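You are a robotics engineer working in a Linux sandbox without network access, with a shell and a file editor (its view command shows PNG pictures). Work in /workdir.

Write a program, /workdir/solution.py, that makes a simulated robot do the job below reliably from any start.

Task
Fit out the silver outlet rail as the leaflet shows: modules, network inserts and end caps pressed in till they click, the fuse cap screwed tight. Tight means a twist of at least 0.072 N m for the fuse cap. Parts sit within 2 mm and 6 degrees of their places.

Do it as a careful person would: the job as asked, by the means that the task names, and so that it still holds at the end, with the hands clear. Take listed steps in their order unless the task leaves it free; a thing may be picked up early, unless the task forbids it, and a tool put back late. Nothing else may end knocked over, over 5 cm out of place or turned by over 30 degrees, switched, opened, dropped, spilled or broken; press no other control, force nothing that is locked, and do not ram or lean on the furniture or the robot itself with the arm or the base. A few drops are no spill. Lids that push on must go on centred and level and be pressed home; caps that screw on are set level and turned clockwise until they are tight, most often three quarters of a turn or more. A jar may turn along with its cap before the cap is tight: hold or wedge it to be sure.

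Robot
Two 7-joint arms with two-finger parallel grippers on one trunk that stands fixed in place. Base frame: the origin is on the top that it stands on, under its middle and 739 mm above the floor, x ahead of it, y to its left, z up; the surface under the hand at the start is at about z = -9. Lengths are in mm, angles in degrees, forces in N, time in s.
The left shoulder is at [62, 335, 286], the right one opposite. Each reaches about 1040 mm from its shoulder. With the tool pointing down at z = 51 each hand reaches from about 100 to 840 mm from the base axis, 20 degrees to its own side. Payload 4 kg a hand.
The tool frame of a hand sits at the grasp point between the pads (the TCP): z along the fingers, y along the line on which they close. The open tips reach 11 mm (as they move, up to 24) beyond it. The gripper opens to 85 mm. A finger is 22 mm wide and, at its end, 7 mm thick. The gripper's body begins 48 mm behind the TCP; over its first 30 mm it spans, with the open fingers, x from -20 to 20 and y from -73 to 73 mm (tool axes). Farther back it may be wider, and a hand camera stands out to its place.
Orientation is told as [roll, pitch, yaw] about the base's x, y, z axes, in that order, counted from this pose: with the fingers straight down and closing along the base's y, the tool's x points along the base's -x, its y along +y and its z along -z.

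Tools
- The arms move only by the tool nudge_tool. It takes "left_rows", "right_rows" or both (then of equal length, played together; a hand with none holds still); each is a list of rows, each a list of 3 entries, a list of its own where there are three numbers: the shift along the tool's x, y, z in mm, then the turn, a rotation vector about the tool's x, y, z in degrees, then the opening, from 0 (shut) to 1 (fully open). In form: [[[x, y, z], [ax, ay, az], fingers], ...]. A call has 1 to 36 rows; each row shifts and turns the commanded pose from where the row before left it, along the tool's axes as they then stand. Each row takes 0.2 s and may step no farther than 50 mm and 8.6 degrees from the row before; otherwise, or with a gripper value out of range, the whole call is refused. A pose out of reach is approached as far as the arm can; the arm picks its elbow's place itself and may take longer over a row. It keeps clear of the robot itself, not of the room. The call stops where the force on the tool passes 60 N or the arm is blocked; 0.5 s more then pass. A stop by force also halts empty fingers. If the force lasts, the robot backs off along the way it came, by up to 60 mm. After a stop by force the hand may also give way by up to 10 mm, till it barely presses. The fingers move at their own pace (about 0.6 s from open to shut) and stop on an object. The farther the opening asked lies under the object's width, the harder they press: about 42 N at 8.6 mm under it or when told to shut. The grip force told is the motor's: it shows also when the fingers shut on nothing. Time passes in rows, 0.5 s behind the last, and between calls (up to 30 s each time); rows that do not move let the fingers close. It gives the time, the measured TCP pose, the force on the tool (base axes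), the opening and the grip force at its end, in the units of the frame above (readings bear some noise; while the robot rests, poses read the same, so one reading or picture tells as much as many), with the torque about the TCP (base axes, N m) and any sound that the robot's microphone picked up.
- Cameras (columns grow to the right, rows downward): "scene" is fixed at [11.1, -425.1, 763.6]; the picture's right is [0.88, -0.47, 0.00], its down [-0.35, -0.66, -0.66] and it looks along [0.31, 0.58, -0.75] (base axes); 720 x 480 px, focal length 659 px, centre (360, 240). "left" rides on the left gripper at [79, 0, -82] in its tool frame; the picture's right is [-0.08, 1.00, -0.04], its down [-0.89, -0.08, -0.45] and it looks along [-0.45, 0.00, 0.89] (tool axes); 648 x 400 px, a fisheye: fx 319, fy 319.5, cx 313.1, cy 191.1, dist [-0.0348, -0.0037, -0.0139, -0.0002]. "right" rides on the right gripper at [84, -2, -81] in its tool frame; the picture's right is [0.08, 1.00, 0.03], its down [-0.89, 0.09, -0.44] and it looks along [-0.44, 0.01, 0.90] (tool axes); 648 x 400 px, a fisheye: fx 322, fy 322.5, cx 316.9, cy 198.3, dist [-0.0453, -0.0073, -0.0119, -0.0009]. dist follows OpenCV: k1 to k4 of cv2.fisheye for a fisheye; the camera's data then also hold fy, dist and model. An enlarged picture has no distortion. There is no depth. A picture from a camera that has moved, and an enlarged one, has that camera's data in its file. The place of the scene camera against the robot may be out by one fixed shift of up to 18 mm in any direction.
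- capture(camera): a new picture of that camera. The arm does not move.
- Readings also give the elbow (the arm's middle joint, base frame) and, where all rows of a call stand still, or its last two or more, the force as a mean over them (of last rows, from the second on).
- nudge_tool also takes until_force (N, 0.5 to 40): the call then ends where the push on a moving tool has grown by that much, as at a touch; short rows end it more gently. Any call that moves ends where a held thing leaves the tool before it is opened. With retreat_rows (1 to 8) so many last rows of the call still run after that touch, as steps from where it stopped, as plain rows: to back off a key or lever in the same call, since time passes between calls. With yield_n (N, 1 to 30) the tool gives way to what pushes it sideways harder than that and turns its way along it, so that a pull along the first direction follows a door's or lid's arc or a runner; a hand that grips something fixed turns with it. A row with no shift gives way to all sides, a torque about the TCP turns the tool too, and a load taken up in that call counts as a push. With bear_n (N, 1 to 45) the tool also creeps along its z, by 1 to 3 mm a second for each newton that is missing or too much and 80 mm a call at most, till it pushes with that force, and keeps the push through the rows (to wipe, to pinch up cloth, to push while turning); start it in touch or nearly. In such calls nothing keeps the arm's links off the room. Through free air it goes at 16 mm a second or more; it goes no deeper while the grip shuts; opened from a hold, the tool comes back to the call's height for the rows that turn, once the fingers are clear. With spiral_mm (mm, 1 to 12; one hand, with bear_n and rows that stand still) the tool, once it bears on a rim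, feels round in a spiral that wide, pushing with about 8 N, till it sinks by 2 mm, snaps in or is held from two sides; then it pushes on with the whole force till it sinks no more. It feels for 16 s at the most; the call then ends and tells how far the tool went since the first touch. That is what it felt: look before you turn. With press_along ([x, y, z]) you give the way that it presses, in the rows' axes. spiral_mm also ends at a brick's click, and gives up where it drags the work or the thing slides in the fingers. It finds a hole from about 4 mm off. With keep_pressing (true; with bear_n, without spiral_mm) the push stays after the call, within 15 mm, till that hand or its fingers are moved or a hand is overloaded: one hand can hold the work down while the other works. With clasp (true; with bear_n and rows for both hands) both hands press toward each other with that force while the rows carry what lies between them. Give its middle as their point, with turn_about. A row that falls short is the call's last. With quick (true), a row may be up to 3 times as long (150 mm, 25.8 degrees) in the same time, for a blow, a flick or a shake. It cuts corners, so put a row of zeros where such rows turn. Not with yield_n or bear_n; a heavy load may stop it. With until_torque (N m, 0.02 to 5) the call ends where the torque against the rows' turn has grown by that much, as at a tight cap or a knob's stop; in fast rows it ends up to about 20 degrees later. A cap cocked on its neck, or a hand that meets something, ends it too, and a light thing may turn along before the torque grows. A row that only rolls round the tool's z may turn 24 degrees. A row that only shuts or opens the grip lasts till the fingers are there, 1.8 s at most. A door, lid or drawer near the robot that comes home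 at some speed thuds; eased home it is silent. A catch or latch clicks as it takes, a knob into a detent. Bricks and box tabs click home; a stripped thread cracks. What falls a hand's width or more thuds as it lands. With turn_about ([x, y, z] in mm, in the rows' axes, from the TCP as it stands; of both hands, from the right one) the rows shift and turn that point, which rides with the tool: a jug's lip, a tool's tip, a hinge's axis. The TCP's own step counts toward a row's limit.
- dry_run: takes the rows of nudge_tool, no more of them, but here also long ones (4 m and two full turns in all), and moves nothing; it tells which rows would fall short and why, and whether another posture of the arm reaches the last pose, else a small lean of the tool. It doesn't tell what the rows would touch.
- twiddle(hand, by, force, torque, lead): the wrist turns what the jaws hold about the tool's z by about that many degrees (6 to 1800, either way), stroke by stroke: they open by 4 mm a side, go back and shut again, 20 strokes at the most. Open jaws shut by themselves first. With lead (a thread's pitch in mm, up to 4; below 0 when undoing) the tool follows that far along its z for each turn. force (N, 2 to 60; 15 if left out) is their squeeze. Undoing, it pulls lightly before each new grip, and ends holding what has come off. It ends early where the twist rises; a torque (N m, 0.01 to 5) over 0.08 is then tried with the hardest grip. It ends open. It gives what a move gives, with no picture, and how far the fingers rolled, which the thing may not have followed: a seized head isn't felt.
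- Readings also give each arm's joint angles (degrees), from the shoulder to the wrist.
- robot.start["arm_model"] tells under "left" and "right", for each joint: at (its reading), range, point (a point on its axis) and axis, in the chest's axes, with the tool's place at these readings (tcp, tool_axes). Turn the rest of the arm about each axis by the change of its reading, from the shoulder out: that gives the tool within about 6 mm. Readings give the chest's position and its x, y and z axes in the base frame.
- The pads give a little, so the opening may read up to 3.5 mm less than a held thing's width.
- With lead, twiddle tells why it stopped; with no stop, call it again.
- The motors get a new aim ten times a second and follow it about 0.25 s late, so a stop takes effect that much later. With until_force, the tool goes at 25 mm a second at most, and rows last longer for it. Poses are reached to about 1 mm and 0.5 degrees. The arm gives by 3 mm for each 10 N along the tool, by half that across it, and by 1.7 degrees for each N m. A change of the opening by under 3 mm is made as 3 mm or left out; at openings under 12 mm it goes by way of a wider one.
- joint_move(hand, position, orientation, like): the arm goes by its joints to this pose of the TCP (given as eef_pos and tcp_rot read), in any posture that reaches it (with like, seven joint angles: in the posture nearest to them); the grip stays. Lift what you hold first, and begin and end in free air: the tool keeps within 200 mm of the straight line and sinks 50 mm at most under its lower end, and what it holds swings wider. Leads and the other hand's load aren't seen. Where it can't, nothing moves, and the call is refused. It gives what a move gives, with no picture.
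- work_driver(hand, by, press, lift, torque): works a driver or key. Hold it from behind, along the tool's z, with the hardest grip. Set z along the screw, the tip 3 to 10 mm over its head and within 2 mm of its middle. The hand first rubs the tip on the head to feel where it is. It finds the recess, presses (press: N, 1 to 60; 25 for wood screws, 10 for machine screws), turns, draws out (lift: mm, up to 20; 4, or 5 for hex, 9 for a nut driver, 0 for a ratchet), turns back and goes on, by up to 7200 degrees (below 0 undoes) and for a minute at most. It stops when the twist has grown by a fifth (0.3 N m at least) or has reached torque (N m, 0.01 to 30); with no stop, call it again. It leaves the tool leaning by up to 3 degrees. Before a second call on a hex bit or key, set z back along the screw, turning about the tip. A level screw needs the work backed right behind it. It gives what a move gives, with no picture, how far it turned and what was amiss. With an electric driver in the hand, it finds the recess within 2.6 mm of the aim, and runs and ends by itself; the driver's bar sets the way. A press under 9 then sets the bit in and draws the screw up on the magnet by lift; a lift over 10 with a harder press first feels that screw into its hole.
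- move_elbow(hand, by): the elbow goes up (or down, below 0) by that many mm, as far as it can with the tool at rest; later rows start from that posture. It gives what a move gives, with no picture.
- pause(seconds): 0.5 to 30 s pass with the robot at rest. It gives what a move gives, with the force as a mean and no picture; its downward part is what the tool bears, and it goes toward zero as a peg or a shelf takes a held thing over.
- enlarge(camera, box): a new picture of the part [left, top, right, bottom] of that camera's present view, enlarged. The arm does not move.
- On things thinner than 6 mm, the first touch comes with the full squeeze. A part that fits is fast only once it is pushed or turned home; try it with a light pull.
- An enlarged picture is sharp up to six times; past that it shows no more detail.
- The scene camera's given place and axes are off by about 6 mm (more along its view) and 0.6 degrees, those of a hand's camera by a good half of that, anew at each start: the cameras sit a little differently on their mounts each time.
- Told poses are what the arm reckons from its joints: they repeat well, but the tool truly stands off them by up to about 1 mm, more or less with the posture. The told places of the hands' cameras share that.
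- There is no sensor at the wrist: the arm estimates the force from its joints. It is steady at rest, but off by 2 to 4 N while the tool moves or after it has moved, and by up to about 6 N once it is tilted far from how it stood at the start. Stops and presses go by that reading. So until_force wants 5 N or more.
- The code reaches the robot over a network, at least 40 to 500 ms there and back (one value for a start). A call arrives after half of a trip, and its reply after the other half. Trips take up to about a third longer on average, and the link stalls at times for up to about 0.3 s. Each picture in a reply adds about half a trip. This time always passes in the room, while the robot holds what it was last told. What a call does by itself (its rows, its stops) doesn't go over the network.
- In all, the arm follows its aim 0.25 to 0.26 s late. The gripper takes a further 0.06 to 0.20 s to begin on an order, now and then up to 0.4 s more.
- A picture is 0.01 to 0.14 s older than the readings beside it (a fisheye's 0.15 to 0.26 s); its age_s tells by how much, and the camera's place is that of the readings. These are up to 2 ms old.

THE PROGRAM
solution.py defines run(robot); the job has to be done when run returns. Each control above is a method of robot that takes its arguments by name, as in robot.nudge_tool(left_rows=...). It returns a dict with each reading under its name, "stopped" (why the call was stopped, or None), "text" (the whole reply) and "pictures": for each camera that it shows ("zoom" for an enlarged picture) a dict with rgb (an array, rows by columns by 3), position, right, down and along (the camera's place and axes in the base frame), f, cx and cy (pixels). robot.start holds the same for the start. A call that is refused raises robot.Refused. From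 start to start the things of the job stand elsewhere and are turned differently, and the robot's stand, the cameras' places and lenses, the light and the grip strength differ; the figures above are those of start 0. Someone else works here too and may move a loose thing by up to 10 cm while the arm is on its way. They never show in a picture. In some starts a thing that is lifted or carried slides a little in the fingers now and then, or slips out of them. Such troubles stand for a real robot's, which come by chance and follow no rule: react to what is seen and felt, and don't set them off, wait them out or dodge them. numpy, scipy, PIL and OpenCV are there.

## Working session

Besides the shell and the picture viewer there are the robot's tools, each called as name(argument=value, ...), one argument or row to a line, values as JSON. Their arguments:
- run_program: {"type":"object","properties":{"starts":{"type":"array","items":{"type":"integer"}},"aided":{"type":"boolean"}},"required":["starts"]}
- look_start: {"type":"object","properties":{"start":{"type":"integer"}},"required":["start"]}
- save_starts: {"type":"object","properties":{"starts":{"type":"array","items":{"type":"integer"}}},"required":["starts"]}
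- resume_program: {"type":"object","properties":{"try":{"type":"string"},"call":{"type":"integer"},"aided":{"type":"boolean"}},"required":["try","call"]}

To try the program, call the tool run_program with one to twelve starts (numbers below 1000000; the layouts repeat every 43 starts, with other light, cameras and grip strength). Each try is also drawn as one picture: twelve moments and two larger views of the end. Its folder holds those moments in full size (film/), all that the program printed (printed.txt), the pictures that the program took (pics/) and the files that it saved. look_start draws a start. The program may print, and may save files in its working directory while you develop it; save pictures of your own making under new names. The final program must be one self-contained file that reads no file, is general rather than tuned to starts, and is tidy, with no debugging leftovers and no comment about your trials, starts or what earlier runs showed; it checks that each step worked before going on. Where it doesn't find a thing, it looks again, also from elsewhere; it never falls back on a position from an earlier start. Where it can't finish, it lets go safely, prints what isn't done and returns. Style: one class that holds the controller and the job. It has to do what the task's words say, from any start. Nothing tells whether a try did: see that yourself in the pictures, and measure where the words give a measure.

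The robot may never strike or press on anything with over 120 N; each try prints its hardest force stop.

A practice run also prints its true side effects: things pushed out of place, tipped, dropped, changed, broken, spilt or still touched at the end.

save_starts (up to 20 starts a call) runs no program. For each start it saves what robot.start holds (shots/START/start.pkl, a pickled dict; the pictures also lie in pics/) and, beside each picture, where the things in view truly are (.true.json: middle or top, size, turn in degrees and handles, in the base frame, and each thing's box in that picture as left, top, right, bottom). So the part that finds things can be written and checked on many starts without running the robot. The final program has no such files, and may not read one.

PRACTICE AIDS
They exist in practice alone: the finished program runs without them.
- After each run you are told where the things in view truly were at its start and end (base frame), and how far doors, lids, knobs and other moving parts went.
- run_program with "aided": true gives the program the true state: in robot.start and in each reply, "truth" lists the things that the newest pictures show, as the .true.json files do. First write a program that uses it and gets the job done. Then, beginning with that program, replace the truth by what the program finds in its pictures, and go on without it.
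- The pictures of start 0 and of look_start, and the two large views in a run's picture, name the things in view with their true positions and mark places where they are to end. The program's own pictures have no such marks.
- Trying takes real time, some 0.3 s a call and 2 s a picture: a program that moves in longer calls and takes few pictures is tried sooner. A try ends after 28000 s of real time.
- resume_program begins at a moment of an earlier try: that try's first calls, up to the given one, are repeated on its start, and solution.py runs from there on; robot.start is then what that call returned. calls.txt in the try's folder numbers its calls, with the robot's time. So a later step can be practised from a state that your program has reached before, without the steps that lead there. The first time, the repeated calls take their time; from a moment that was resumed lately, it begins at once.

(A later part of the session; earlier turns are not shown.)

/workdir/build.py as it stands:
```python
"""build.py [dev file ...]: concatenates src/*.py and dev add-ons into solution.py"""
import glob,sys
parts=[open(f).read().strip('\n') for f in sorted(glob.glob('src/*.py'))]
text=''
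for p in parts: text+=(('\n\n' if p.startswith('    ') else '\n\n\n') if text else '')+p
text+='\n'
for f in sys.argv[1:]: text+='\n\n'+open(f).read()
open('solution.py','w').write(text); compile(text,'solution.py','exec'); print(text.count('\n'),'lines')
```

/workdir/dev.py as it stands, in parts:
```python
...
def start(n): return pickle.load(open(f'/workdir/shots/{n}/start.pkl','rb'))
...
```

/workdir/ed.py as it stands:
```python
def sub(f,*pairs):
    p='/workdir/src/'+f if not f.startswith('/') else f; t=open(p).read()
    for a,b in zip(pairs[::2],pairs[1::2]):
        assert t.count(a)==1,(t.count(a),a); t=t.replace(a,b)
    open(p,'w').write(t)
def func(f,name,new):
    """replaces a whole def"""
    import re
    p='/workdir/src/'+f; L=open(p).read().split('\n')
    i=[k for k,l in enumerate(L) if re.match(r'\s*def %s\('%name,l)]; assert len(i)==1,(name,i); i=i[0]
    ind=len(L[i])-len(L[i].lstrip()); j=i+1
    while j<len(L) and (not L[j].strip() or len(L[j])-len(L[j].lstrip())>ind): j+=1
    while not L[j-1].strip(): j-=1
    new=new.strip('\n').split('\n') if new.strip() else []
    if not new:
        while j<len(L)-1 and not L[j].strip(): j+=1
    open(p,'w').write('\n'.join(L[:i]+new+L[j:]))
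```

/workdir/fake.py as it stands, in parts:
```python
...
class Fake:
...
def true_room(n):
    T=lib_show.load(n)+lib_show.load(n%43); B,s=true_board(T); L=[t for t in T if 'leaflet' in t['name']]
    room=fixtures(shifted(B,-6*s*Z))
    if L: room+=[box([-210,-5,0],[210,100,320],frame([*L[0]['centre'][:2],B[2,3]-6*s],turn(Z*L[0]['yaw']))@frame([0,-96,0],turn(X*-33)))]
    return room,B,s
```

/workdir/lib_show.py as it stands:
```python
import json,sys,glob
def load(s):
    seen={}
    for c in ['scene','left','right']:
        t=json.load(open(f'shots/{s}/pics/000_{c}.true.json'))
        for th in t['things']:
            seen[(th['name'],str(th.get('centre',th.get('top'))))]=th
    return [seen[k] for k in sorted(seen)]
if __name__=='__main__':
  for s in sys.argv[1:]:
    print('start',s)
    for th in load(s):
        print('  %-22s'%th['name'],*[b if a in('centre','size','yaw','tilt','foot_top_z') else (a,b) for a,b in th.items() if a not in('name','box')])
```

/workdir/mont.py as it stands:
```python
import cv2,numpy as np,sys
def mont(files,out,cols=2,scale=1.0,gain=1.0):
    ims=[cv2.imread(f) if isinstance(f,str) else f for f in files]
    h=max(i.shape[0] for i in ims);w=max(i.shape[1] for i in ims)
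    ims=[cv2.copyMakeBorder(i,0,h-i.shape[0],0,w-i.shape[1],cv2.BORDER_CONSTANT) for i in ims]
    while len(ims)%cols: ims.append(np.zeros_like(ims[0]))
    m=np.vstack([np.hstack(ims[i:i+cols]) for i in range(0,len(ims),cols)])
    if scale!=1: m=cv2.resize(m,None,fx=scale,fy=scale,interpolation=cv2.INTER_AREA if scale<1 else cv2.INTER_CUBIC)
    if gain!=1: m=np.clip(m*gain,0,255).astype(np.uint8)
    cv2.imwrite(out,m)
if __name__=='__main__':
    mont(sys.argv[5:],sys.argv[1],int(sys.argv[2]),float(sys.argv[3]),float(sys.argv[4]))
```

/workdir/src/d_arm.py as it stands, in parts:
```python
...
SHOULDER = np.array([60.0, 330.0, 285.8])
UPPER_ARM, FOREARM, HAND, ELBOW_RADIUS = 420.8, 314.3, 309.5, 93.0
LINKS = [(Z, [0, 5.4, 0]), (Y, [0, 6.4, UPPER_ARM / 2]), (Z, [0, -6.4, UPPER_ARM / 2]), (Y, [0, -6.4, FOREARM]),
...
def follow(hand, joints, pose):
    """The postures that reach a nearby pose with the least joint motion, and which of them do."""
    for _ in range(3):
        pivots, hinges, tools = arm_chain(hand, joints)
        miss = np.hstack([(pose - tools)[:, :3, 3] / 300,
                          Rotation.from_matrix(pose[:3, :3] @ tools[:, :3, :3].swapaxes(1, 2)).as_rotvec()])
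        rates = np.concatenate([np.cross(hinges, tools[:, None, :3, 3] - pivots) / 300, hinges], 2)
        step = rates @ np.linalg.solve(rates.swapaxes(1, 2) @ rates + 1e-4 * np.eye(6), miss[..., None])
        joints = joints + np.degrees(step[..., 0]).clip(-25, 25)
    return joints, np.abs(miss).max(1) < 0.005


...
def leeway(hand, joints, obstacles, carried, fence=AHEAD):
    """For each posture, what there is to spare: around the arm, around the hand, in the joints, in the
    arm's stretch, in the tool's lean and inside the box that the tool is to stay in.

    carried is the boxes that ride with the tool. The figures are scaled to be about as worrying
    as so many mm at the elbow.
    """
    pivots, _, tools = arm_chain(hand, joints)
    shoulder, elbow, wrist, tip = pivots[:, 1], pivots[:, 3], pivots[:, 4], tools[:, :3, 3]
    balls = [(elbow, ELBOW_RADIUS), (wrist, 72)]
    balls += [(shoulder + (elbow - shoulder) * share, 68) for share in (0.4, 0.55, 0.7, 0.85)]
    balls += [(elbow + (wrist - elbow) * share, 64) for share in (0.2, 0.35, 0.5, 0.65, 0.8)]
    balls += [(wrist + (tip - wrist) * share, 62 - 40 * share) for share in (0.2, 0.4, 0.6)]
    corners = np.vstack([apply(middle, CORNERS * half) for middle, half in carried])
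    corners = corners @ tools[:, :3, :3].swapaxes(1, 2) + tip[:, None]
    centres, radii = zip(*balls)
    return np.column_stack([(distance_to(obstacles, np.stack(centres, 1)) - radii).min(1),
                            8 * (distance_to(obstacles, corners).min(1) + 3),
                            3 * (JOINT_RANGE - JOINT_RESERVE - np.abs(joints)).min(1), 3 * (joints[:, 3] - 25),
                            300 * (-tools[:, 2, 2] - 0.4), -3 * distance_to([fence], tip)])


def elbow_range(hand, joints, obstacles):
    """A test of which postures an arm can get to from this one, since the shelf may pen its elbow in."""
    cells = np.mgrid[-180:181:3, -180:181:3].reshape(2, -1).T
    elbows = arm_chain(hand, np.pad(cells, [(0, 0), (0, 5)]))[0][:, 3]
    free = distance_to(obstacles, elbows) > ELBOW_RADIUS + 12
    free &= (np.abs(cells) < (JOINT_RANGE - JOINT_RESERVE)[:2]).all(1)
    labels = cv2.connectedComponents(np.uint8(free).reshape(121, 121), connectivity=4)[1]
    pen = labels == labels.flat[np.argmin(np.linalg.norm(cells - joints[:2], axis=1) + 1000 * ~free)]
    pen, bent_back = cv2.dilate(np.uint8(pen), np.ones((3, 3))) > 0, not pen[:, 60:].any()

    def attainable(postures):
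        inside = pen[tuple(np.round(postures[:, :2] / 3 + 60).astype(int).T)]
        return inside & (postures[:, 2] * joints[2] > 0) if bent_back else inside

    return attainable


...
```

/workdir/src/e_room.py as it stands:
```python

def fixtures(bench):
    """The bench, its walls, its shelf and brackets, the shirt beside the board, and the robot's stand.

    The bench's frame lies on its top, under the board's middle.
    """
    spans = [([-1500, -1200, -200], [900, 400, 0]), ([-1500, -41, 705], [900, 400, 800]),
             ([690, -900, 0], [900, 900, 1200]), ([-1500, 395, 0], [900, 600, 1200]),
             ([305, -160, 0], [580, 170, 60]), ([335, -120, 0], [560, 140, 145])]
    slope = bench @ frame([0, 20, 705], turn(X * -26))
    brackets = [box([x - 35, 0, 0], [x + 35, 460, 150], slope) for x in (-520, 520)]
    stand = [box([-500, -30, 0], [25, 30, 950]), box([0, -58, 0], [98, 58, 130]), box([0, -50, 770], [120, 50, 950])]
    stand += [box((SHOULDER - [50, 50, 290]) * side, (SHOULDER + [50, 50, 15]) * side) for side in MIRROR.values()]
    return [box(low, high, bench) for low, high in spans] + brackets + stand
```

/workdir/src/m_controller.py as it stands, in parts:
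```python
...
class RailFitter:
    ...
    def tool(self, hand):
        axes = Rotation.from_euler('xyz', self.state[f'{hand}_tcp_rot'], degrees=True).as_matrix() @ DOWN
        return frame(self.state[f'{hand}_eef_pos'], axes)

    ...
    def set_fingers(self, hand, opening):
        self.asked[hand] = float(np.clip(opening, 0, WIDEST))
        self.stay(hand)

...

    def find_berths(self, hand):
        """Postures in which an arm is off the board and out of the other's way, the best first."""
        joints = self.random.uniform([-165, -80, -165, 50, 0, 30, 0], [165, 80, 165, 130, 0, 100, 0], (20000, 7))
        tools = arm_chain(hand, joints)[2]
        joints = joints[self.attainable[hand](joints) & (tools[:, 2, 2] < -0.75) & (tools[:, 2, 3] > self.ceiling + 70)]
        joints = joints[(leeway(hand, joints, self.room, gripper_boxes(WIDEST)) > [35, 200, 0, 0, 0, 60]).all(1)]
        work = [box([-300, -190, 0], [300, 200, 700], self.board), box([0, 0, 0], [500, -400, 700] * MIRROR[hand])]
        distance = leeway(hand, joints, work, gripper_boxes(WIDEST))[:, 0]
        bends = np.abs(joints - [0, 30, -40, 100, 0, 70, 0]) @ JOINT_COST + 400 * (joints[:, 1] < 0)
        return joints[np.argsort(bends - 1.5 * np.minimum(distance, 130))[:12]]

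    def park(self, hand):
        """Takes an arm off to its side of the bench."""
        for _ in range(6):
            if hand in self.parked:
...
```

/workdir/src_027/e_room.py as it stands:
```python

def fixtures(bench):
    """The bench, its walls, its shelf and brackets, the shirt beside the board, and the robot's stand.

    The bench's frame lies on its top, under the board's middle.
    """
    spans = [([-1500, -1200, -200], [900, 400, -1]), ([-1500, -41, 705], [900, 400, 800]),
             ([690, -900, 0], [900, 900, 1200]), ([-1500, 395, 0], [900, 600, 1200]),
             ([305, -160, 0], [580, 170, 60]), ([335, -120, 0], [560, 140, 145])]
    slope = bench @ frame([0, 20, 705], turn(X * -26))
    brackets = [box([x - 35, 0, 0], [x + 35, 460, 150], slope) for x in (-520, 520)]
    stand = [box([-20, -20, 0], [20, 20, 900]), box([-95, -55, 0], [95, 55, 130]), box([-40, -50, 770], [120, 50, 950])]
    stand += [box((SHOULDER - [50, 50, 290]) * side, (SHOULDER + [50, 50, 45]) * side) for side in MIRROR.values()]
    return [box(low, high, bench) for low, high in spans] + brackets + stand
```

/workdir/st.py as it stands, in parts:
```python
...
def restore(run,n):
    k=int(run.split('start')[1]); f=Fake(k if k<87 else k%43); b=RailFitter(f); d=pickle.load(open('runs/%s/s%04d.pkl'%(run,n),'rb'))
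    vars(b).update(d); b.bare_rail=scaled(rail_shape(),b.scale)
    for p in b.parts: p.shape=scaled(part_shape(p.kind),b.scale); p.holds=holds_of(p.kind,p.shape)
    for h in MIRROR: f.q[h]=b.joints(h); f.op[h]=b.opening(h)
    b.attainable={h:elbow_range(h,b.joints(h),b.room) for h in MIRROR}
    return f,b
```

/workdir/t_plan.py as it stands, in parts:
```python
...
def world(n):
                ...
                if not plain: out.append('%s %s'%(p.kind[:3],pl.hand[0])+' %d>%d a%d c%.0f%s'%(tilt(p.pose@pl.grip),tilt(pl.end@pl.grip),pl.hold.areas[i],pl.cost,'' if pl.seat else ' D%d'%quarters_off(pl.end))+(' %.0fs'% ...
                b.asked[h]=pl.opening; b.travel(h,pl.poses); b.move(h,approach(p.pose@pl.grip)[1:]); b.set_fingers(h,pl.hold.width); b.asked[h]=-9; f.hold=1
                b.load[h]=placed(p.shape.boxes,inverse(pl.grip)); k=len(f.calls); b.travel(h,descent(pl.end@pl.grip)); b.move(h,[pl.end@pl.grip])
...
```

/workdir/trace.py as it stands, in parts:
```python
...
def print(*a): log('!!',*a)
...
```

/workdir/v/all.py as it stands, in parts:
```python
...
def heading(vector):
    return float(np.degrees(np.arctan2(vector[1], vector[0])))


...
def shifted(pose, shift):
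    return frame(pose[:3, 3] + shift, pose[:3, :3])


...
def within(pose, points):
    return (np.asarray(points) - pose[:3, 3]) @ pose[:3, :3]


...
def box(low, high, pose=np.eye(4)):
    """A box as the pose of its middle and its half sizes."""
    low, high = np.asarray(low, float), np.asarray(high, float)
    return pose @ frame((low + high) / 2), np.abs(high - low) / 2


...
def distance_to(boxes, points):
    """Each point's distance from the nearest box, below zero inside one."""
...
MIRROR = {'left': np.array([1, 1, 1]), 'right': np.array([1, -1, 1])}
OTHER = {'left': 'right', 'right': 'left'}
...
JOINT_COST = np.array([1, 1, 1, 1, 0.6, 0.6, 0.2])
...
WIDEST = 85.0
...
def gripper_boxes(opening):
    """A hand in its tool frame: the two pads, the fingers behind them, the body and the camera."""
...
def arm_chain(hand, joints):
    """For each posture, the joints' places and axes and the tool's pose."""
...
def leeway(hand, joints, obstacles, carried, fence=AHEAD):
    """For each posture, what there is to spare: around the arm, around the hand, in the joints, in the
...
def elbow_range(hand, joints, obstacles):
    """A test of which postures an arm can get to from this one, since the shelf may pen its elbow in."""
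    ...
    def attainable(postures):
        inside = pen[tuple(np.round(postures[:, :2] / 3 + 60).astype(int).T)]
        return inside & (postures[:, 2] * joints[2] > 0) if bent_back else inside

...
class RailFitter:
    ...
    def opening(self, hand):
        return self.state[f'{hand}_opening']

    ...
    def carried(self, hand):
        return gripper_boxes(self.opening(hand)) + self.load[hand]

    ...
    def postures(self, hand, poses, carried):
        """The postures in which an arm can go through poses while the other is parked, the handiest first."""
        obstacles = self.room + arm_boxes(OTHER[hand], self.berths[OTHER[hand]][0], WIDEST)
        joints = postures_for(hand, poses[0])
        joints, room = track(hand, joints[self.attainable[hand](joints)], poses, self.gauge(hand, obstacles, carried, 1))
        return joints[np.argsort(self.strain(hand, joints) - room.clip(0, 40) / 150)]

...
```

```bash
cd /workdir; cat dev.py; python build.py; cat > /tmp/b.py <<'E'
import sys; sys.path.insert(0,'/workdir')
from fake import *
for n in (0,15):
    f=Fake(n); b=RailFitter(f); b.room,b.board,s=true_room(n); b.scale=s; b.ceiling=b.board[2,3]+60*s+8
    b.attainable = {hand: elbow_range(hand, b.joints(hand), b.room) for hand in MIRROR}
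    for hand in MIRROR:
        joints = b.random.uniform([-165, -80, -165, 50, 0, 30, 0], [165, 80, 165, 130, 0, 100, 0], (20000, 7))
        tools = arm_chain(hand, joints)[2]
        print(b.joints(hand), b.attainable[hand](joints).mean(),(tools[:, 2, 2] < -0.75).mean(),(tools[:, 2, 3] > b.ceiling + 70).mean())
        joints = joints[b.attainable[hand](joints) & (tools[:, 2, 2] < -0.75) & (tools[:, 2, 3] > b.ceiling + 70)]
        L=leeway(hand, joints, b.room, gripper_boxes(WIDEST)); print(len(joints),(L > [35, 200, 0, 0, 0, 60]).sum(0),L.max(0))
E
python /tmp/b.py
```

```text
import os
os.environ['OMP_NUM_THREADS']=os.environ['OPENBLAS_NUM_THREADS']='1'
import glob,pickle,time,sys
_t='\n\n'.join(open(_f).read() for _f in sorted(glob.glob('/workdir/src/*.py'))); open('/workdir/v/all.py','w').write(_t); exec(compile(_t,'/workdir/v/all.py','exec')); cv2.setNumThreads(1)
from mont import mont
import lib_show
def start(n): return pickle.load(open(f'/workdir/shots/{n}/start.pkl','rb'))
def true_board(T):
    bd=[t for t in T if 'board' in t['name']][0]; s=bd['size'][0]/540
    return frame([*bd['centre'][:2],bd['foot_top_z'][0]+6*s],turn(Z*bd['yaw'])),s
np.set_printoptions(precision=2,suppress=True,linewidth=170)
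def draw(sh,pose,v,im=None,col=(0,255,0),r=20):
    im=v.rgb[...,::-1].copy() if im is None else im
    P=apply(pose,sh.points); ok=facing_edges(sh,within(pose,v.pose[:3,3]))&in_sight(v,P)
    for u in project(v,P[ok]): cv2.circle(im,(int(u[0]*16),int(u[1]*16)),r,col,-1,cv2.LINE_AA,4)
    return im
def ray_of(v,uv):
    from scipy.optimize import least_squares
    f=lambda a: v.pose[:3,:3]@np.r_[a,1]
    return unit(f(least_squares(lambda a:project(v,v.pose[:3,3]+100*f(a))-uv,[.01,.01]).x))
def hit(v,uv,B,axis,val):
    e=within(B,v.pose[:3,3]); d=ray_of(v,uv)@B[:3,:3]; return e+d*(val-e[axis])/d[axis]
1913 lines
[ 27.1  16.1   4.2  98.   -1.4  65.8 157.2] 0.79505 0.37855 0.89205
5251 [2307 3486 5251 5251 5251 2088] [  85.32 3845.26  218.61  314.98  180.    929.37]
[149.4 -45.3  79.7  93.8  44.6  94.6 110.6] 0.00915 0.3835 0.89535
26 [ 1 11 26 26 26 19] [ 42.31 786.72  87.97 313.14 173.63 922.64]
[-105.5  -40.4  -75.8  112.3  -39.4   81.7 -139.5] 0.02275 0.37855 0.88975
29 [ 2  7 29 29 29 19] [  44.65 1130.32   94.77  312.4   162.07  929.37]
[  -4.4   20.3   35.7   82.4  -11.8   81.1 -139.8] 0.8891 0.3835 0.8933
6383 [4056 4619 6383 6383 6383 2715] [  85.34 3736.82  214.14  314.99  180.    929.47]
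```

```bash
cd /workdir; grep -n "def elbow_range" -A16 src_027/d_arm.py; grep -n "def park" -A14 src_027/m_controller.py; cat > /tmp/b.py <<'E'
import sys; sys.path.insert(0,'/workdir')
from fake import *
for n in range(43):
    f=Fake(n); b=RailFitter(f); b.room,b.board,s=true_room(n); b.scale=s; b.ceiling=b.board[2,3]+60*s+8
    b.attainable = {hand: elbow_range(hand, b.joints(hand), b.room) for hand in MIRROR}
    o=[]
    for hand in MIRROR:
        joints = b.random.uniform([-165, -80, -165, 50, 0, 30, 0], [165, 80, 165, 130, 0, 100, 0], (20000, 7))
        a=b.attainable[hand](joints).mean()
        if a<0.6: o.append('%s %.2f q %s top %.0f elb %.0f'%(hand,a,b.joints(hand)[:3],distance_to(b.room,SHOULDER*MIRROR[hand]+Z*421),distance_to(b.room,np.array(f.start[hand+'_elbow']))))
    if o: print(n,'yaw %.0f'%heading(b.board[:3,1]),b.board[:2,3].round(),o)
E
python /tmp/b.py
```

```text
110:def elbow_range(hand, joints, obstacles):
111-    """A test of which postures an arm can get to from this one, since the shelf may pen its elbow in."""
112-    cells = np.mgrid[-180:181:3, -180:181:3].reshape(2, -1).T
113-    elbows = arm_chain(hand, np.pad(cells, [(0, 0), (0, 5)]))[0][:, 3]
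114-    free = distance_to(obstacles, elbows) > ELBOW_RADIUS + 4
115-    free &= (np.abs(cells) < (JOINT_RANGE - JOINT_RESERVE)[:2]).all(1)
116-    labels = cv2.connectedComponents(np.uint8(free).reshape(121, 121), connectivity=4)[1]
117-    pen = labels == labels.flat[np.argmin(np.linalg.norm(cells - joints[:2], axis=1) + 1000 * ~free)]
118-    pen, bent_back = cv2.dilate(np.uint8(pen), np.ones((3, 3))) > 0, not pen[:, 60:].any()
119-
120-    def attainable(postures):
121-        inside = pen[tuple(np.round(postures[:, :2] / 3 + 60).astype(int).T)]
122-        return inside & (postures[:, 2] * joints[2] > 0) if bent_back else inside
123-
124-    return attainable
125-
126-
210:    def park(self, hand):
211-        """Takes an arm off to its side of the bench."""
212-        if hand not in self.parked:
213-            side, here = -MIRROR[hand][1], self.tool(hand)
214-            places = apply(self.board, [[side * x, y, z] for x in (510, 440, 370) for z in (230, 130)
215-                                        for y in (0, 100, 200, -150, 290)])
216-            turns = sorted((tool_axes(yaw) for yaw in range(0, 360, 30)), key=lambda axes: apart(frame(axes=axes), here)[1])
217-            self.go_to_any(hand, [frame(place, axes) for place in places for axes in turns])
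218-            self.parked.add(hand)
0 yaw 4 [292.  45.] ['right 0.01 q [149.4 -45.3  79.7] top 217 elb 110']
1 yaw -15 [361. 150.] ['right 0.39 q [44.  18.2  4.9] top 126 elb 54']
3 yaw -4 [313.  96.] ['right 0.56 q [ -18.8   48.  -110.9] top 182 elb 88']
15 yaw 31 [307. -97.] ['left 0.02 q [-105.5  -40.4  -75.8] top -11 elb 100']
18 yaw -8 [341. 100.] ['right 0.53 q [-21.6  37.9 -65. ] top 177 elb 71']
29 yaw -2 [333.  34.] ['right 0.01 q [144.1 -41.1  79.6] top 219 elb 94']
34 yaw 12 [260. -93.] ['left 0.21 q [ 12.9  40.3 -66.1] top 67 elb 90']
36 yaw -11 [368.  78.] ['right 0.54 q [20.9 14.3 -3.1] top 183 elb 93']
40 yaw -11 [353. 103.] ['right 0.50 q [ -2.6  37.8 -53.5] top 164 elb 66']
41 yaw 9 [ 258. -116.] ['left 0.23 q [ 19.4  38.4 -59.7] top 85 elb 85']
42 yaw 10 [ 249. -124.] ['left 0.21 q [ 19.8  37.2 -38.9] top 66 elb 73']
```

```bash
cd /workdir; grep -n "ELBOW_RADIUS =" src_027/d_arm.py; cat src_027/e_room.py | tail -9; cat > /tmp/b.py <<'E'
import sys; sys.path.insert(0,'/workdir')
from fake import *
for n in range(87):
    f=Fake(n); room,B,s=true_room(n)
    for hand in MIRROR:
        e=np.array(f.start[hand+'_elbow']); d=[distance_to([r],e) for r in room]
        if min(d)<95: print(n,hand,np.argmin(d),'%.0f'%min(d),within(shifted(B,-6*s*Z),e).round())
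E
python /tmp/b.py; grep -h "leant" runs/*/log.txt | cut -c1-420 | head -12
```

```text
13:UPPER_ARM, FOREARM, HAND, ELBOW_RADIUS = 420.8, 314.3, 309.5, 85.0
    """
    spans = [([-1500, -1200, -200], [900, 400, -1]), ([-1500, -41, 705], [900, 400, 800]),
             ([690, -900, 0], [900, 900, 1200]), ([-1500, 395, 0], [900, 600, 1200]),
             ([305, -160, 0], [580, 170, 60]), ([335, -120, 0], [560, 140, 145])]
    slope = bench @ frame([0, 20, 705], turn(X * -26))
    brackets = [box([x - 35, 0, 0], [x + 35, 460, 150], slope) for x in (-520, 520)]
    stand = [box([-20, -20, 0], [20, 20, 900]), box([-95, -55, 0], [95, 55, 130]), box([-40, -50, 770], [120, 50, 950])]
    stand += [box((SHOULDER - [50, 50, 290]) * side, (SHOULDER + [50, 50, 45]) * side) for side in MIRROR.values()]
    return [box(low, high, bench) for low, high in spans] + brackets + stand
0 left 1 67 [-244. -108.  699.]
1 right 1 54 [431. -94. 691.]
2 left 1 74 [-390.  -50.  632.]
3 left 1 84 [-360.  -45.  621.]
3 right 7 88 [535.  73. 581.]
5 left 1 78 [-377.   28.  627.]
6 right 1 74 [502. -33. 631.]
7 left 1 72 [-309.   67.  633.]
8 left 1 92 [-288. -121.  659.]
9 right 1 62 [225. -90. 667.]
10 left 1 92 [-293.    8.  613.]
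11 left 1 68 [-346. -100.  671.]
11 right 1 81 [143. -60. 626.]
12 right 1 72 [253. -95. 658.]
16 left 1 80 [-344.   74.  625.]
16 right 1 91 [ 284. -131.  694.]
18 right 7 71 [533.  27. 623.]
19 right 1 61 [ 82. -83. 661.]
20 left 1 82 [-339.   73.  623.]
20 right 1 77 [461. -51. 629.]
21 left 1 93 [-380.   38.  612.]
23 left 1 64 [-324.  -99.  677.]
23 right 1 87 [ 164. -103.  644.]
24 left 1 82 [-265. -104.  652.]
26 left 1 61 [-280. -100.  688.]
27 left 1 66 [-318.  -88.  659.]
27 right 1 92 [ 218. -133.  700.]
28 left 1 83 [-262. -101.  647.]
29 right 1 94 [516. -28. 611.]
30 left 1 73 [-220. -111.  683.]
31 left 1 70 [-292.   39.  635.]
31 right 1 60 [255. -72. 654.]
32 left 1 79 [-250.    1.  626.]
34 left 1 90 [-351.  139.  615.]
35 left 1 81 [-322. -119.  686.]
35 right 1 81 [154. -49. 625.]
36 right 1 93 [ 409. -133.  697.]
37 left 1 77 [-299.   39.  628.]
38 left 1 89 [-380.   65.  616.]
38 right 1 67 [465. -70. 645.]
39 left 1 93 [-298.   36.  612.]
40 right 7 66 [451.  47. 629.]
41 left 1 85 [-357.  104.  620.]
42 left 1 73 [-361.  114.  632.]
43 left 1 70 [-146. -102.  671.]
44 right 1 55 [439. -94. 694.]
45 left 1 70 [-245. -108.  686.]
46 left 1 93 [ -41. -111.  644.]
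46 right 7 90 [580.  23. 608.]
47 left 1 81 [-349. -106.  658.]
49 left 1 87 [-309. -103.  643.]
49 right 1 78 [507. -29. 627.]
50 left 1 90 [-356.  103.  615.]
51 left 1 80 [-330. -112.  668.]
53 left 1 88 [-371.   41.  617.]
55 left 1 88 [-375. -116.  659.]
56 left 1 82 [-318.  -93.  642.]
56 right 1 80 [519. -34. 625.]
59 left 1 76 [-293. -112.  679.]
59 right 1 70 [ 46. -93. 659.]
60 right 1 88 [ 435. -108.  648.]
62 right 1 89 [  84. -125.  677.]
63 right 1 69 [456. -70. 642.]
64 left 1 77 [-291.   24.  628.]
65 left 1 89 [-285. -122.  668.]
66 left 1 94 [-396.   36.  611.]
67 left 1 78 [-282.  -65.  631.]
67 right 1 85 [223.  46. 620.]
69 left 6 94 [-406.  102.  609.]
70 left 1 87 [-423.   56.  618.]
71 left 1 92 [-304. -125.  667.]
71 right 1 58 [239. -81. 663.]
72 right 1 94 [559. -66. 614.]
73 left 1 75 [-359.   20.  630.]
73 right 1 69 [473. -69. 642.]
74 left 1 79 [-274.   42.  626.]
74 right 1 62 [300. -68. 649.]
75 left 1 57 [-300.  -94.  682.]
77 right 1 89 [ 212. -129.  694.]
78 left 6 77 [-482.   32.  613.]
79 right 7 76 [474.  55. 604.]
80 left 1 73 [-346.   47.  632.]
81 left 1 84 [-374.   62.  621.]
81 right 1 69 [458. -53. 637.]
83 right 1 61 [353. -96. 680.]
84 left 1 83 [-402.  118.  622.]
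85 right 1 90 [ 325. -125.  674.]
86 left 6 95 [-440.   38.  603.]
#1 2s move<travel nudge l rows=11 [426.3, 165.2, 263.0] [-0.1, 0.1, 0.2] F [-1.0, 0.9, 0.4] op 85.3 ['the left forearm leant on something, up to 47 N', 'stopped in row 3 (left hand): the arm was blocked (forearm on something outside); the commanded pose is now the measured one']
#3 12s travel<go_to_any joint l [332.6, 123.6, 230.3] [-8.6, 35.8, -10.7] F [2.5, 0.9, -1.0] op 85.1 q [-11  50 -66  87  14  92 132] dq 24 ['the left forearm leant on something, up to 75 N', 'stopped (left hand): the arm was blocked (forearm on something outside)']
#19 78s travel<go_to_any joint l [60.7, 388.3, 1091.9] [-151.1, 17.7, 130.5] F [-5.9, -1.5, 0.0] op 85.3 q [ 35 -30 -22  81 142  78  19] dq 99 ['the left upper arm leant on something, up to 43 N', 'stopped (left hand): the arm was blocked (upper arm on something outside)']
#20 82s travel<go_to_any joint l [57.5, 281.5, 1000.4] [-140.4, 11.8, 78.2] F [-4.1, -1.0, 1.0] op 85.3 q [ 56 -37 -40  89 114  78  12] dq 9 ['the left upper arm leant on something, up to 24 N']
#47 168s travel<go_to_any joint l [193.5, -428.1, 800.3] [-132.9, -40.5, 11.4] F [-3.2, -1.8, 0.4] op 85.3 q [-90 -62 -69  52 -11 -66  25] dq 76 ['the left forearm leant on something, up to 30 N', 'stopped (left hand): the arm was blocked']
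#240 629s screw_tight<advance twidd l by=720 force=25 torque=0.1 lead=1.5 [215.8, 139.5, 69.2] [0.3, -0.5, 5.4] F [0.2, 1.0, -1.1] op 21.1 T [-0.13, 0.14, 0.02] ['the left upper arm leant on something, up to 70 N', 'stopped: the arm was blocked (upper arm on something outside)', 'fingers rolled: 96.0', 'strokes: 2']
#241 632s screw_tight<advance twidd l by=720 force=25 torque=0.1 lead=1.5 [215.3, 139.2, 70.3] [0.5, -1.0, -1.7] F [-0.6, 0.3, -6.6] op 21.1 T [0.16, -0.02, -0.07] ['the left upper arm leant on something, up to 64 N', 'stopped: the arm was blocked (upper arm on something outside)', 'fingers rolled: 1.0', 'strokes: 1']
#242 635s screw_tight<advance twidd l by=720 force=25 torque=0.1 lead=1.5 [215.9, 139.5, 69.7] [0.4, -1.5, -6.5] F [-2.2, 1.2, -6.2] op 21.1 T [0.0, -0.15, 0.09] ['the left upper arm leant on something, up to 99 N', 'stopped: the arm was blocked (upper arm on something outside)', 'fingers rolled: 2.0', 'strokes: 1']
#243 638s screw_tight<advance twidd l by=720 force=25 torque=0.1 lead=1.5 [215.9, 139.5, 69.8] [0.4, -1.6, -7.0] F [-1.3, 1.8, -6.9] op 21.1 T [0.02, -0.11, 0.03] ['the left upper arm leant on something, up to 80 N', 'stopped: the arm was blocked', 'fingers rolled: 0.0', 'strokes: 0']
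#244 639s move<withdraw nudge l rows=2 [215.3, 139.6, 85.0] [0.4, -1.6, -7.1] F [-0.5, 0.6, -2.5] op 32.1 ['the left upper arm leant on something, up to 43 N']
#252 656s screw_tight<advance twidd l by=720 force=25 torque=0.1 lead=1.5 [214.7, 139.8, 68.4] [0.6, -0.4, -72.1] F [-0.8, -0.2, -0.2] op 21.1 T [-0.17, -0.22, 0.17] ['the left upper arm leant on something, up to 48 N', 'stopped: the arm was blocked (upper arm on something outside)', 'fingers rolled: 60.0', 'strokes: 2']
#253 659s screw_tight<advance twidd l by=720 force=25 torque=0.1 lead=1.5 [214.3, 139.0, 69.3] [1.3, -0.4, -76.0] F [-0.7, 1.0, 0.9] op 21.1 T [-0.08, -0.04, 0.04] ['the left upper arm leant on something, up to 61 N', 'stopped: the arm was blocked (upper arm on something outside)', 'fingers rolled: 0.0', 'strokes: 1']
```

```bash
cd /workdir; grep -l "leant" runs/*/log.txt; cat > /tmp/b.py <<'E'
import sys; sys.path.insert(0,'/workdir')
from fake import *
R={}
for n in range(87):
    f=Fake(n); room,B,s=true_room(n)
    for hand in MIRROR:
        p,h,_=arm_chain(hand,f.q[hand][None]); 
        for L in (-50,-35,-20,0,20,35,50):
            R.setdefault((hand,L),[]).append(float(distance_to(room[1:2],p[0,3]+h[0,3]*L)))
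for k,v in R.items(): print(k,np.sort(v)[:8].round())
E
python /tmp/b.py; grep -n "^#23[5-9]" $(grep -l "#240 629s" runs/*/log.txt) | cut -c1-200; ls $(dirname $(grep -l "#240 629s" runs/*/log.txt)) | head -40
```

```text
runs/012_start0/log.txt
runs/020_start85/log.txt
runs/023_start58/log.txt
runs/024_start0/log.txt
runs/027_start0/log.txt
('left', -50) [53. 54. 54. 55. 55. 55. 56. 56.]
('left', -35) [59. 59. 60. 61. 62. 63. 63. 64.]
('left', -20) [65. 65. 66. 66. 66. 66. 69. 69.]
('left', 0) [57. 62. 63. 66. 68. 68. 70. 70.]
('left', 20) [44. 46. 52. 55. 59. 61. 61. 63.]
('left', 35) [34. 35. 45. 48. 51. 52. 56. 56.]
('left', 50) [24. 24. 39. 41. 43. 45. 48. 52.]
('right', -50) [16. 17. 32. 59. 62. 63. 65. 65.]
('right', -35) [26. 28. 40. 61. 65. 66. 66. 66.]
('right', -20) [38. 39. 49. 59. 61. 63. 63. 71.]
('right', 0) [54. 55. 58. 59. 61. 61. 62. 62.]
('right', 20) [55. 59. 61. 62. 62. 62. 63. 63.]
('right', 35) [53. 55. 55. 58. 58. 58. 61. 61.]
('right', 50) [48. 49. 51. 51. 52. 54. 54. 55.]
235:#235 616s move<withdraw nudge l rows=1 [217.8, 138.0, 85.3] [-0.3, 1.6, 123.1] F [-1.3, -0.2, -1.2] op 28.0 
236:#236 617s set_fingers<come_over nudge l rows=1 [218.1, 137.8, 85.6] [-0.3, 1.6, 123.1] F [-1.2, -0.6, -1.3] op 32.1 
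237:#237 618s move<travel nudge l rows=2 [216.5, 140.8, 98.0] [0.0, 0.1, 123.1] F [-0.8, 0.0, -1.7] op 32.1 
238:#238 620s feel<screw_tight nudge l rows=6 until_force=9 [215.9, 140.9, 67.9] [-0.1, 0.0, 123.1] F [-0.9, -1.7, -0.5] op 32.1 
239:#239 622s settle<screw_tight nudge l rows=2 [215.8, 140.7, 68.2] [0.0, 0.1, 123.1] F [-0.9, -1.7, -0.5] op 32.1 
calls.txt
film
film.png
log.txt
pics
printed.txt
solution.py
```

```bash
cd /workdir; D=$(dirname $(grep -l "#240 629s" runs/*/log.txt)); echo $D; sed -n 238,242p $D/calls.txt | cut -c1-300; ls $D/*.pkl | tail -5;  grep -h "leant" runs/027_start0/log.txt | cut -c1-200 | head -3; ls runs/027_start0/*.pkl;  cat st.py
```

```text
runs/024_start0
238 550.8 s enlarge
239 552.5 s nudge_tool
240 554.6 s nudge_tool
241 555.9 s nudge_tool
242 557.1 s nudge_tool
#80 254s move<travel nudge l rows=2 [214.4, 140.6, 106.9] [-0.3, 0.1, 138.3] F [-0.5, 0.5, 0.5] op 21.6 ['the left forearm leant on something, up to 34 N']
#81 257s move<set_in nudge l rows=1 [215.9, 141.4, 106.8] [0.0, -0.4, 138.7] F [-0.5, 0.8, 0.0] op 21.1 ['the left forearm leant on something, up to 43 N']
#95 285s move<screw_tight nudge l rows=12 [212.7, 141.1, 64.8] [1.0, -0.1, 88.4] F [-0.4, 0.5, 1.7] op 32.1 ['the left forearm leant on something, up to 96 N', 'stopped in row 7 (left hand): the arm w
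runs/027_start0/s0039.pkl
runs/027_start0/s0072.pkl
runs/027_start0/s0087.pkl
runs/027_start0/s0105.pkl
runs/027_start0/s0114.pkl
runs/027_start0/s0181.pkl
runs/027_start0/s0206.pkl
runs/027_start0/s0227.pkl
runs/027_start0/s0234.pkl
runs/027_start0/s0257.pkl
runs/027_start0/s0271.pkl
runs/027_start0/s0283.pkl
runs/027_start0/s0301.pkl
runs/027_start0/s0336.pkl
runs/027_start0/s0365.pkl
runs/027_start0/views.pkl
from fake import *
def restore(run,n):
    k=int(run.split('start')[1]); f=Fake(k if k<87 else k%43); b=RailFitter(f); d=pickle.load(open('runs/%s/s%04d.pkl'%(run,n),'rb'))
    vars(b).update(d); b.bare_rail=scaled(rail_shape(),b.scale)
    for p in b.parts: p.shape=scaled(part_shape(p.kind),b.scale); p.holds=holds_of(p.kind,p.shape)
    for h in MIRROR: f.q[h]=b.joints(h); f.op[h]=b.opening(h)
    b.attainable={h:elbow_range(h,b.joints(h),b.room) for h in MIRROR}
    return f,bls: cannot access 'runs/024_start0/*.pkl': No such file or directory
```

```bash
cd /workdir; grep -n "^#7[6-9]\|^#8[0-9]\|^#9[0-9]\|^== " runs/027_start0/log.txt | cut -c1-170 | sed -n 2,30p; cat > /tmp/b.py <<'E'
import sys; sys.path.insert(0,'/workdir')
from st import *
for n in (87,105,114):
    f,b=restore('027_start0',n); q=b.joints('left'); p,h,_=arm_chain('left',q[None])
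    print(n,q,'hinge',h[0,3],'elbow',within(b.board,p[0,3]),[int(distance_to(b.room[1:2],p[0,3]+h[0,3]*L)) for L in (-50,-35,0,35,50)],'fore',[int(distance_to(b.room[1:2],p[0,3]+(p[0,4]-p[0,3])*t)) for t in (.1,.2,.35,.5)])
E
python /tmp/b.py
```

```text
65:== @72 teal
84:== @87 fuse cap
92:#76 247s move<pick nudge l rows=3 [440.2, -67.9, 68.2] [-0.9, 0.6, 179.7] F [0.2, 0.4, -1.0] op 21.6 
93:#77 249s move<withdraw nudge l rows=3 [439.9, -68.4, 100.5] [-0.8, 0.7, 179.7] F [-0.4, 0.6, -2.8] op 21.6 
94:#78 251s assume<swing joint l [366.6, -4.7, 111.0] [2.5, 0.5, 160.5] F [0.2, -0.3, -0.8] op 21.6 q [ 15  43 -50 102  38  52 -61] dq 3 
95:#79 253s assume<swing joint l [214.5, 141.5, 106.8] [0.3, -0.1, 138.4] F [0.2, 0.0, 0.7] op 21.6 q [ -4  38 -78 137  54  48 -71] dq 3 
96:#80 254s move<travel nudge l rows=2 [214.4, 140.6, 106.9] [-0.3, 0.1, 138.3] F [-0.5, 0.5, 0.5] op 21.6 ['the left forearm leant on something, up to 34 N']
100:#81 257s move<set_in nudge l rows=1 [215.9, 141.4, 106.8] [0.0, -0.4, 138.7] F [-0.5, 0.8, 0.0] op 21.1 ['the left forearm leant on something, up to 43 N']
101:#82 258s feel<sink nudge l rows=5 until_force=9 [215.6, 141.6, 81.9] [0.0, -0.2, 138.5] F [-0.8, 0.3, 0.9] op 21.1 
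102:#83 260s settle<set_in nudge l rows=2 [215.3, 140.5, 81.7] [-0.1, -0.2, 138.5] F [-0.8, 0.6, 0.8] op 21.1 
103:#84 262s feel<sink nudge l rows=7 until_force=9 [214.8, 141.1, 71.5] [-0.2, -0.1, 138.5] F [-1.2, 0.1, 1.3] op 21.1 ['stopped in row 7 (left hand): touch']
104:#85 264s set_fingers<let_go nudge l rows=1 [215.7, 140.7, 71.4] [-0.1, -0.1, 138.5] F [-1.2, 0.3, 0.7] op 28.0 
105:#86 265s move<withdraw nudge l rows=1 [215.2, 140.9, 85.1] [-0.2, 0.0, 138.5] F [-1.0, -0.1, -0.5] op 28.0 
106:== @105 fuse cap
107:#87 267s set_fingers<come_over nudge l rows=1 [215.2, 140.9, 84.8] [-0.1, -0.1, 138.5] F [-0.8, 0.0, -0.3] op 32.1 
108:#88 268s assume<swing joint l [215.2, 141.7, 98.5] [-0.2, 0.0, 138.5] F [-1.6, 0.7, -0.9] op 32.1 q [ -2  39 -76 138  56  47 -74] dq 3 
109:#89 269s move<travel nudge l rows=2 [214.0, 141.9, 98.1] [0.4, 0.1, 138.5] F [-1.1, 0.5, -0.1] op 32.1 
111:#90 271s feel<screw_tight nudge l rows=6 until_force=9 [214.1, 141.6, 68.2] [-0.1, -0.2, 138.5] F [-1.5, 1.1, 0.4] op 32.1 
112:#91 272s settle<screw_tight nudge l rows=2 [215.0, 141.3, 68.4] [-0.2, -0.1, 138.5] F [-1.5, 1.2, -0.1] op 32.1 
113:#92 274s settle<screw_tight nudge l rows=2 [215.0, 141.3, 68.4] [-0.2, -0.1, 138.5] F [-1.5, 1.3, -0.1] op 32.1 
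114:#93 275s settle<screw_tight nudge l rows=2 [214.3, 141.8, 68.3] [-0.2, -0.1, 138.5] F [-1.1, 0.8, -0.5] op 32.1 
115:#94 283s screw_tight<advance twidd l by=90 force=25 torque=0.1 lead=1.5 [214.8, 141.4, 68.1] [0.0, -0.1, 48.5] F [-0.8, -0.1, -2.0] op 32.1 T [-0.01, -0.14, -0.05] ['
116:#95 285s move<screw_tight nudge l rows=12 [212.7, 141.1, 64.8] [1.0, -0.1, 88.4] F [-0.4, 0.5, 1.7] op 32.1 ['the left forearm leant on something, up to 96 N', 'stopp
118:== @114 fuse cap
119:#96 286s set_fingers<come_over nudge l rows=1 [212.5, 141.4, 64.3] [1.1, -0.1, 86.5] F [-0.1, -0.8, 0.1] op 32.1 ['the left forearm leant on something, up to 39 N']
120:#97 287s move<withdraw nudge l rows=2 [211.1, 141.9, 68.4] [1.3, 0.0, 86.3] F [-0.4, -0.7, -0.8] op 32.1 ['the left forearm leant on something, up to 27 N', 'stopped 
121:#98 288s move<withdraw nudge l rows=2 [210.0, 142.7, 70.1] [1.6, -0.1, 86.0] F [0.4, -1.3, -1.4] op 32.1 ['the left forearm leant on something, up to 40 N', 'stopped 
122:#99 290s move<withdraw nudge l rows=2 [209.0, 142.8, 71.5] [1.8, -0.3, 85.9] F [2.7, -0.4, -2.3] op 32.3 ['the left forearm leant on something, up to 36 N', 'stopped 
187:== @181 insert
87 [ 28.1  58.6 -70.9 104.   61.4  66.7  55.9] hinge [ 0.59  0.06 -0.81] elbow [-118.73   94.82  513.79] [145, 157, 185, 213, 225] fore [197, 209, 227, 245]
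105 [  0.6  39.5 -72.  139.   59.4  44.8 -76.5] hinge [ 0.74  0.3  -0.6 ] elbow [-287.19   49.85  618.05] [51, 60, 81, 102, 111] fore [103, 125, 158, 191]
114 [  6.7  37.6 -60.4 140.1  60.9  36.4 -25.2] hinge [ 0.74  0.41 -0.53] elbow [-260.01   36.73  626.26] [46, 54, 73, 91, 99] fore [97, 122, 160, 197]
```

```bash
cd /workdir; python - <<'E'
from ed import *
sub('d_arm.py','309.5, 93.0','309.5, 68.0',
"    pivots, _, tools = arm_chain(hand, joints)\n    shoulder,","    pivots, hinges, tools = arm_chain(hand, joints)\n    shoulder,",
"[(elbow, ELBOW_RADIUS), (wrist, 72)]","[(elbow, ELBOW_RADIUS), (elbow - 35 * MIRROR[hand][1] * hinges[:, 3], ELBOW_RADIUS), (wrist, 72)]",
"ELBOW_RADIUS + 12","ELBOW_RADIUS + 22")
E
(timeout 550 python t_plan.py 0 15 2 3 > /tmp/o1 2>&1 &  timeout 550 python t_plan.py 29 34 1 42 > /tmp/o2 2>&1; wait); cat /tmp/o1 /tmp/o2
```

```text
0 cpu 41 t 226 j 30| ins l 0>0 a190 c2 D1 12s; ins l -40>50 a83 c6 D0; ins l 0>0 a190 c2 D1; ins l -40>50 a83 c6 D0; end l -40>50 a190 c4 D0;
15 cpu 235 t 434 j 95| bla r -24>60 a122 c6 D0; J3 bla r 45>45 a165 c5; gre l 30>30 a263 c4 D0; gre r 10>10 a229 c6; FAIL grey the right arm finds no way; gre r -10>-10 a229 c7; FAIL grey the right arm finds no way; gre r 20>20 a210 c8; FAIL grey the right arm finds no way; gre r -20>-20 a210 c9; FAIL grey the right arm finds no way; gre l -30>-30 a253 c5 D0 27s; gre r 20>20 a210 c9; J4 whi r 20>20 a210 c3; red r 30>30 a198 c5; gre l 40>40 a276 c5 D0; gre r 50>50 a178 c6; tea r 45>45 a165 c5; fus l -30>59 a52 c9 D1 72s; fus r -30>60 a104 c6 D0; fus r 30>30 a119 c4; ins r 10>10 a144 c2 D1 22s; ins r -40>50 a83 c6 D0; ins r 30>30 a104 c5; ins l 0>0 a136 c6; end l -20>-20 a507 c5 D0 12s; end r 30>30 a291 c5; end l -35>55 a181 c6 D0 11s; end l -20>-20 a507 c4 D0; end r 30>30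 a243 c4;
2 cpu 39 t 337 j 60| bla r -39>45 a151 c6; ins r -45>45 a91 c6 D0; ins r 0>0 a248 c2 D1; ins r 50>-40 a141 c5 D0; end l 45>-45 a259 c5 D0; end l 0>0 a354 c2 D1; end l -40>50 a237 c4 D0;
3 cpu 36 t 257 j 39| bla l -29>55 a185 c5; ins l 0>0 a219 c2 D1; ins l -40>50 a106 c6 D0; ins l -35>55 a131 c5 D0; end l 0>0 a320 c2 D1; end l -35>55 a221 c6;
29 cpu 22 t 207 j 23| bla l -24>60 a133 c6; ins l -30>60 a131 c5 D0; ins l -10>-10 a143 c3 D1; ins l -30>60 a131 c5 D0; end l -30>60 a248 c5; end l 0>0 a320 c2 D1; end l -35>55 a262 c4 D0;
34 cpu 86 t 326 j 55| gre l 0>0 a50 c5; FAIL fuse cap the left arm cannot reach there; FAIL fuse cap the left arm cannot reach there; FAIL fuse cap the right arm cannot reach there; FAIL fuse cap the right arm cannot reach there; ins r 0>0 a185 c2 D1; ins r -45>45 a124 c5 D0; ins l 0>0 a253 c2 D1; ins l -40>50 a121 c6 D0; end l 0>0 a320 c2 D1; end l -35>55 a262 c5 D0; end l 0>0 a50 c6; end l -40>50 a237 c4 D0;
1 cpu 40 t 325 j 53| FAIL red the left arm does not get there; FAIL red the left arm does not get there; FAIL red the left arm does not get there; red l 0>0 a151 c5; FAIL red the left arm does not get there; red r 10>10 a84 c5; ins r 0>0 a185 c2 D1; ins l 50>-40 a117 c5 D0; ins r 0>0 a185 c2 D1; ins l -30>60 a131 c5 D0; end l -35>55 a262 c6; end l 50>-40 a217 c4 D0;
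42 cpu 37 t 280 j 41| bla l -34>50 a195 c4 D0; gre r 0>0 a50 c5; ins l 0>0 a253 c2 D1; ins l -35>55 a131 c6 D0; ins l 20>20 a153 c3 D1; ins l -35>55 a131 c5 D0; end l 0>0 a50 c6; end l 0>0 a320 c2 D1; end l 40>-50 a228 c5 D0;
```

```bash
cd /workdir; cat > /tmp/b.py <<'E'
import sys; sys.path.insert(0,'/workdir')
import t_plan; from t_plan import *
_t=RailFitter.travel; _s=RailFitter.swing; _a=RailFitter.assume; L=[]
def travel(s,h,poses):
    L.clear()
    try: return _t(s,h,poses)
    except Setback as e:
        print('FAILED',h,e,len(poses),poses[0][:3,3],len(s.postures(h,poses,s.carried(h))),len(s.postures(h,poses,gripper_boxes(s.asked[h]))),s.opening(h),s.asked[h]); print(*L[-14:],sep='\n'); print('other',s.joints(OTHER[h]),s.berths[OTHER[h]][0]); sys.exit()
def swing(s,h,g): L.append(('swing',h,len(g),s.joints(h).round(),g[:1].round())); return _s(s,h,g)
def assume(s,h,j,*a): _a(s,h,j,*a); L.append(('  as',j.round(),s.joints(h).round()))
RailFitter.travel=travel; RailFitter.swing=swing; RailFitter.assume=assume
src=open('t_plan.py').read().split("if __name__=='__main__':")[1]
exec('if 1:'+src)
E
python /tmp/b.py 34 & python /tmp/b.py 1 > /tmp/o2; wait; cat /tmp/o2
```

```text
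FAILED left the left arm cannot reach there 10 [ 387.  -164.    96.1] 0 8 60.285000000000004 39.150000000000006
('swing', 'left', 0, array([ 47.,  79., -90.,  70.,  80.,  94., -39.]), array([], shape=(0, 7), dtype=float64))
other [-129.52   25.26  -44.93  113.46   -0.19   70.78    0.26] [-137.07   39.93  -70.78  105.83    0.     59.51    0.  ]
FAILED left the left arm does not get there 11 [422.   323.    88.27] 24 24 60.476481481481486 69.4764814814815
('swing', 'left', 24, array([-20.,  43., -75., 135.,  59.,  50.,   9.]), array([[-45.,  76., -97., 118.,  74.,  90., 146.]]))
('  as', array([-45.,  76., -97., 118.,  74.,  90., 146.]), array([-45.,  75., -97., 118.,  74.,  89., 146.]))
('swing', 'left', 24, array([-45.,  75., -97., 118.,  74.,  89., 146.]), array([[-45.,  76., -97., 118.,  74.,  90., 146.]]))
('  as', array([-45.,  76., -97., 118.,  74.,  90., 146.]), array([-45.,  76., -98., 118.,  74.,  90., 146.]))
('swing', 'left', 24, array([-45.,  76., -98., 118.,  74.,  90., 146.]), array([[-45.,  76., -97., 118.,  74.,  90., 146.]]))
('  as', array([-45.,  76., -97., 118.,  74.,  90., 146.]), array([-45.,  76., -97., 118.,  74.,  90., 146.]))
('swing', 'left', 24, array([-45.,  76., -97., 118.,  74.,  90., 146.]), array([[-45.,  76., -97., 118.,  74.,  90., 146.]]))
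('  as', array([-45.,  76., -97., 118.,  74.,  90., 146.]), array([-45.,  75., -97., 118.,  74.,  89., 146.]))
('swing', 'left', 24, array([-45.,  75., -97., 118.,  74.,  89., 146.]), array([[-45.,  76., -97., 118.,  74.,  90., 146.]]))
('  as', array([-45.,  76., -97., 118.,  74.,  90., 146.]), array([-45.,  77., -99., 118.,  74.,  91., 145.]))
other [ 34.65   1.27 -35.47 116.27  -0.03  31.22   0.02] [-17.72   0.35 -64.75 120.87   0.    56.84   0.  ]
```

```bash
cd /workdir; python - <<'E'
from ed import *
func('m_controller.py','find_berths','''
    def find_berths(self, hand):
        """Postures in which an arm is off the board and out of the other's way, the best first."""
        joints = self.random.uniform([-165, -80, -165, 50, 0, 30, 0], [165, 80, 165, 130, 0, 100, 0], (200000, 7))
        joints, bare = joints[self.attainable[hand](joints)][:20000], gripper_boxes(WIDEST)
        tools = arm_chain(hand, joints)[2]
        joints = joints[(tools[:, 2, 2] < -0.75) & (tools[:, 2, 3] > self.ceiling + 70)]
        joints = joints[(leeway(hand, joints, self.room, bare) > [30, 200, 0, 0, 0, 60]).all(1)]
        work = [box([-300, -190, 0], [300, 200, 700], self.board), box([0, 0, 0], [500, -400, 700] * MIRROR[hand])]
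        distance = (leeway(hand, joints, work, bare)[:, :2] / [1, 8]).min(1).clip(max=130)
        joints = joints[distance > distance.max(initial=-999) - 40]
        bends = np.abs(joints - [-20, 30, -30, 100, 0, 70, 0]) @ JOINT_COST + 400 * (joints[:, 1] < 0)
        return joints[np.argsort(bends)[:12]] if len(joints) else self.joints(hand)[None]
''')
sub('/workdir/t_plan.py',"b.asked[h]=pl.opening; b.travel","b.set_fingers(h,pl.opening); b.travel")
E
cat > /tmp/c.py <<'E'
import sys; sys.path.insert(0,'/workdir')
from t_plan import *
for n in range(43):
    f,b=world(n); o=[]
    for h in MIRROR:
        k=len(f.calls)
        try: b.park(h)
        except Setback as e: o.append(str(e))
        o+=[len(b.berths[h]),'j%d'%(len(f.calls)-k),b.joints(h)[:4].round().astype(int),b.tool(h)[:3,3].round().astype(int)]
    print(n,*o)
E
time python /tmp/c.py
```

```text
0 12 j5 [-76  44 -13  81] [232 653 175] 12 j6 [ -3 -34  26 107] [ 220 -447  432]
1 12 j2 [-87  28 -13  89] [186 787 214] 12 j4 [142  16 152 130] [ 316 -360  256]
2 12 j2 [-123   42  -56  106] [256 778 176] 12 j1 [-32  22 -29 107] [ 547 -353  209]
3 12 j3 [-140   36  -53  107] [ 99 767 183] 12 j3 [-93  14 -78 119] [ 180 -352  274]Traceback (most recent call last):
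  File "/tmp/c.py", line 4, in <module>
    f,b=world(n); o=[]
        ~~~~~^^^
  File "/workdir/t_plan.py", line 6, in world
    T=lib_show.load(n); L=[t for t in T+lib_show.load(n%43) if 'leaflet' in t['name']][0]
                          ~~~~~~~~~~~~~~~~~~~~~~~~~~~~~~~~~~~~~~~~~~~~~~~~~~~~~~~~~~~~^^^
IndexError: list index out of range

real	0m5.049s
user	0m4.033s
sys	0m0.916s
```

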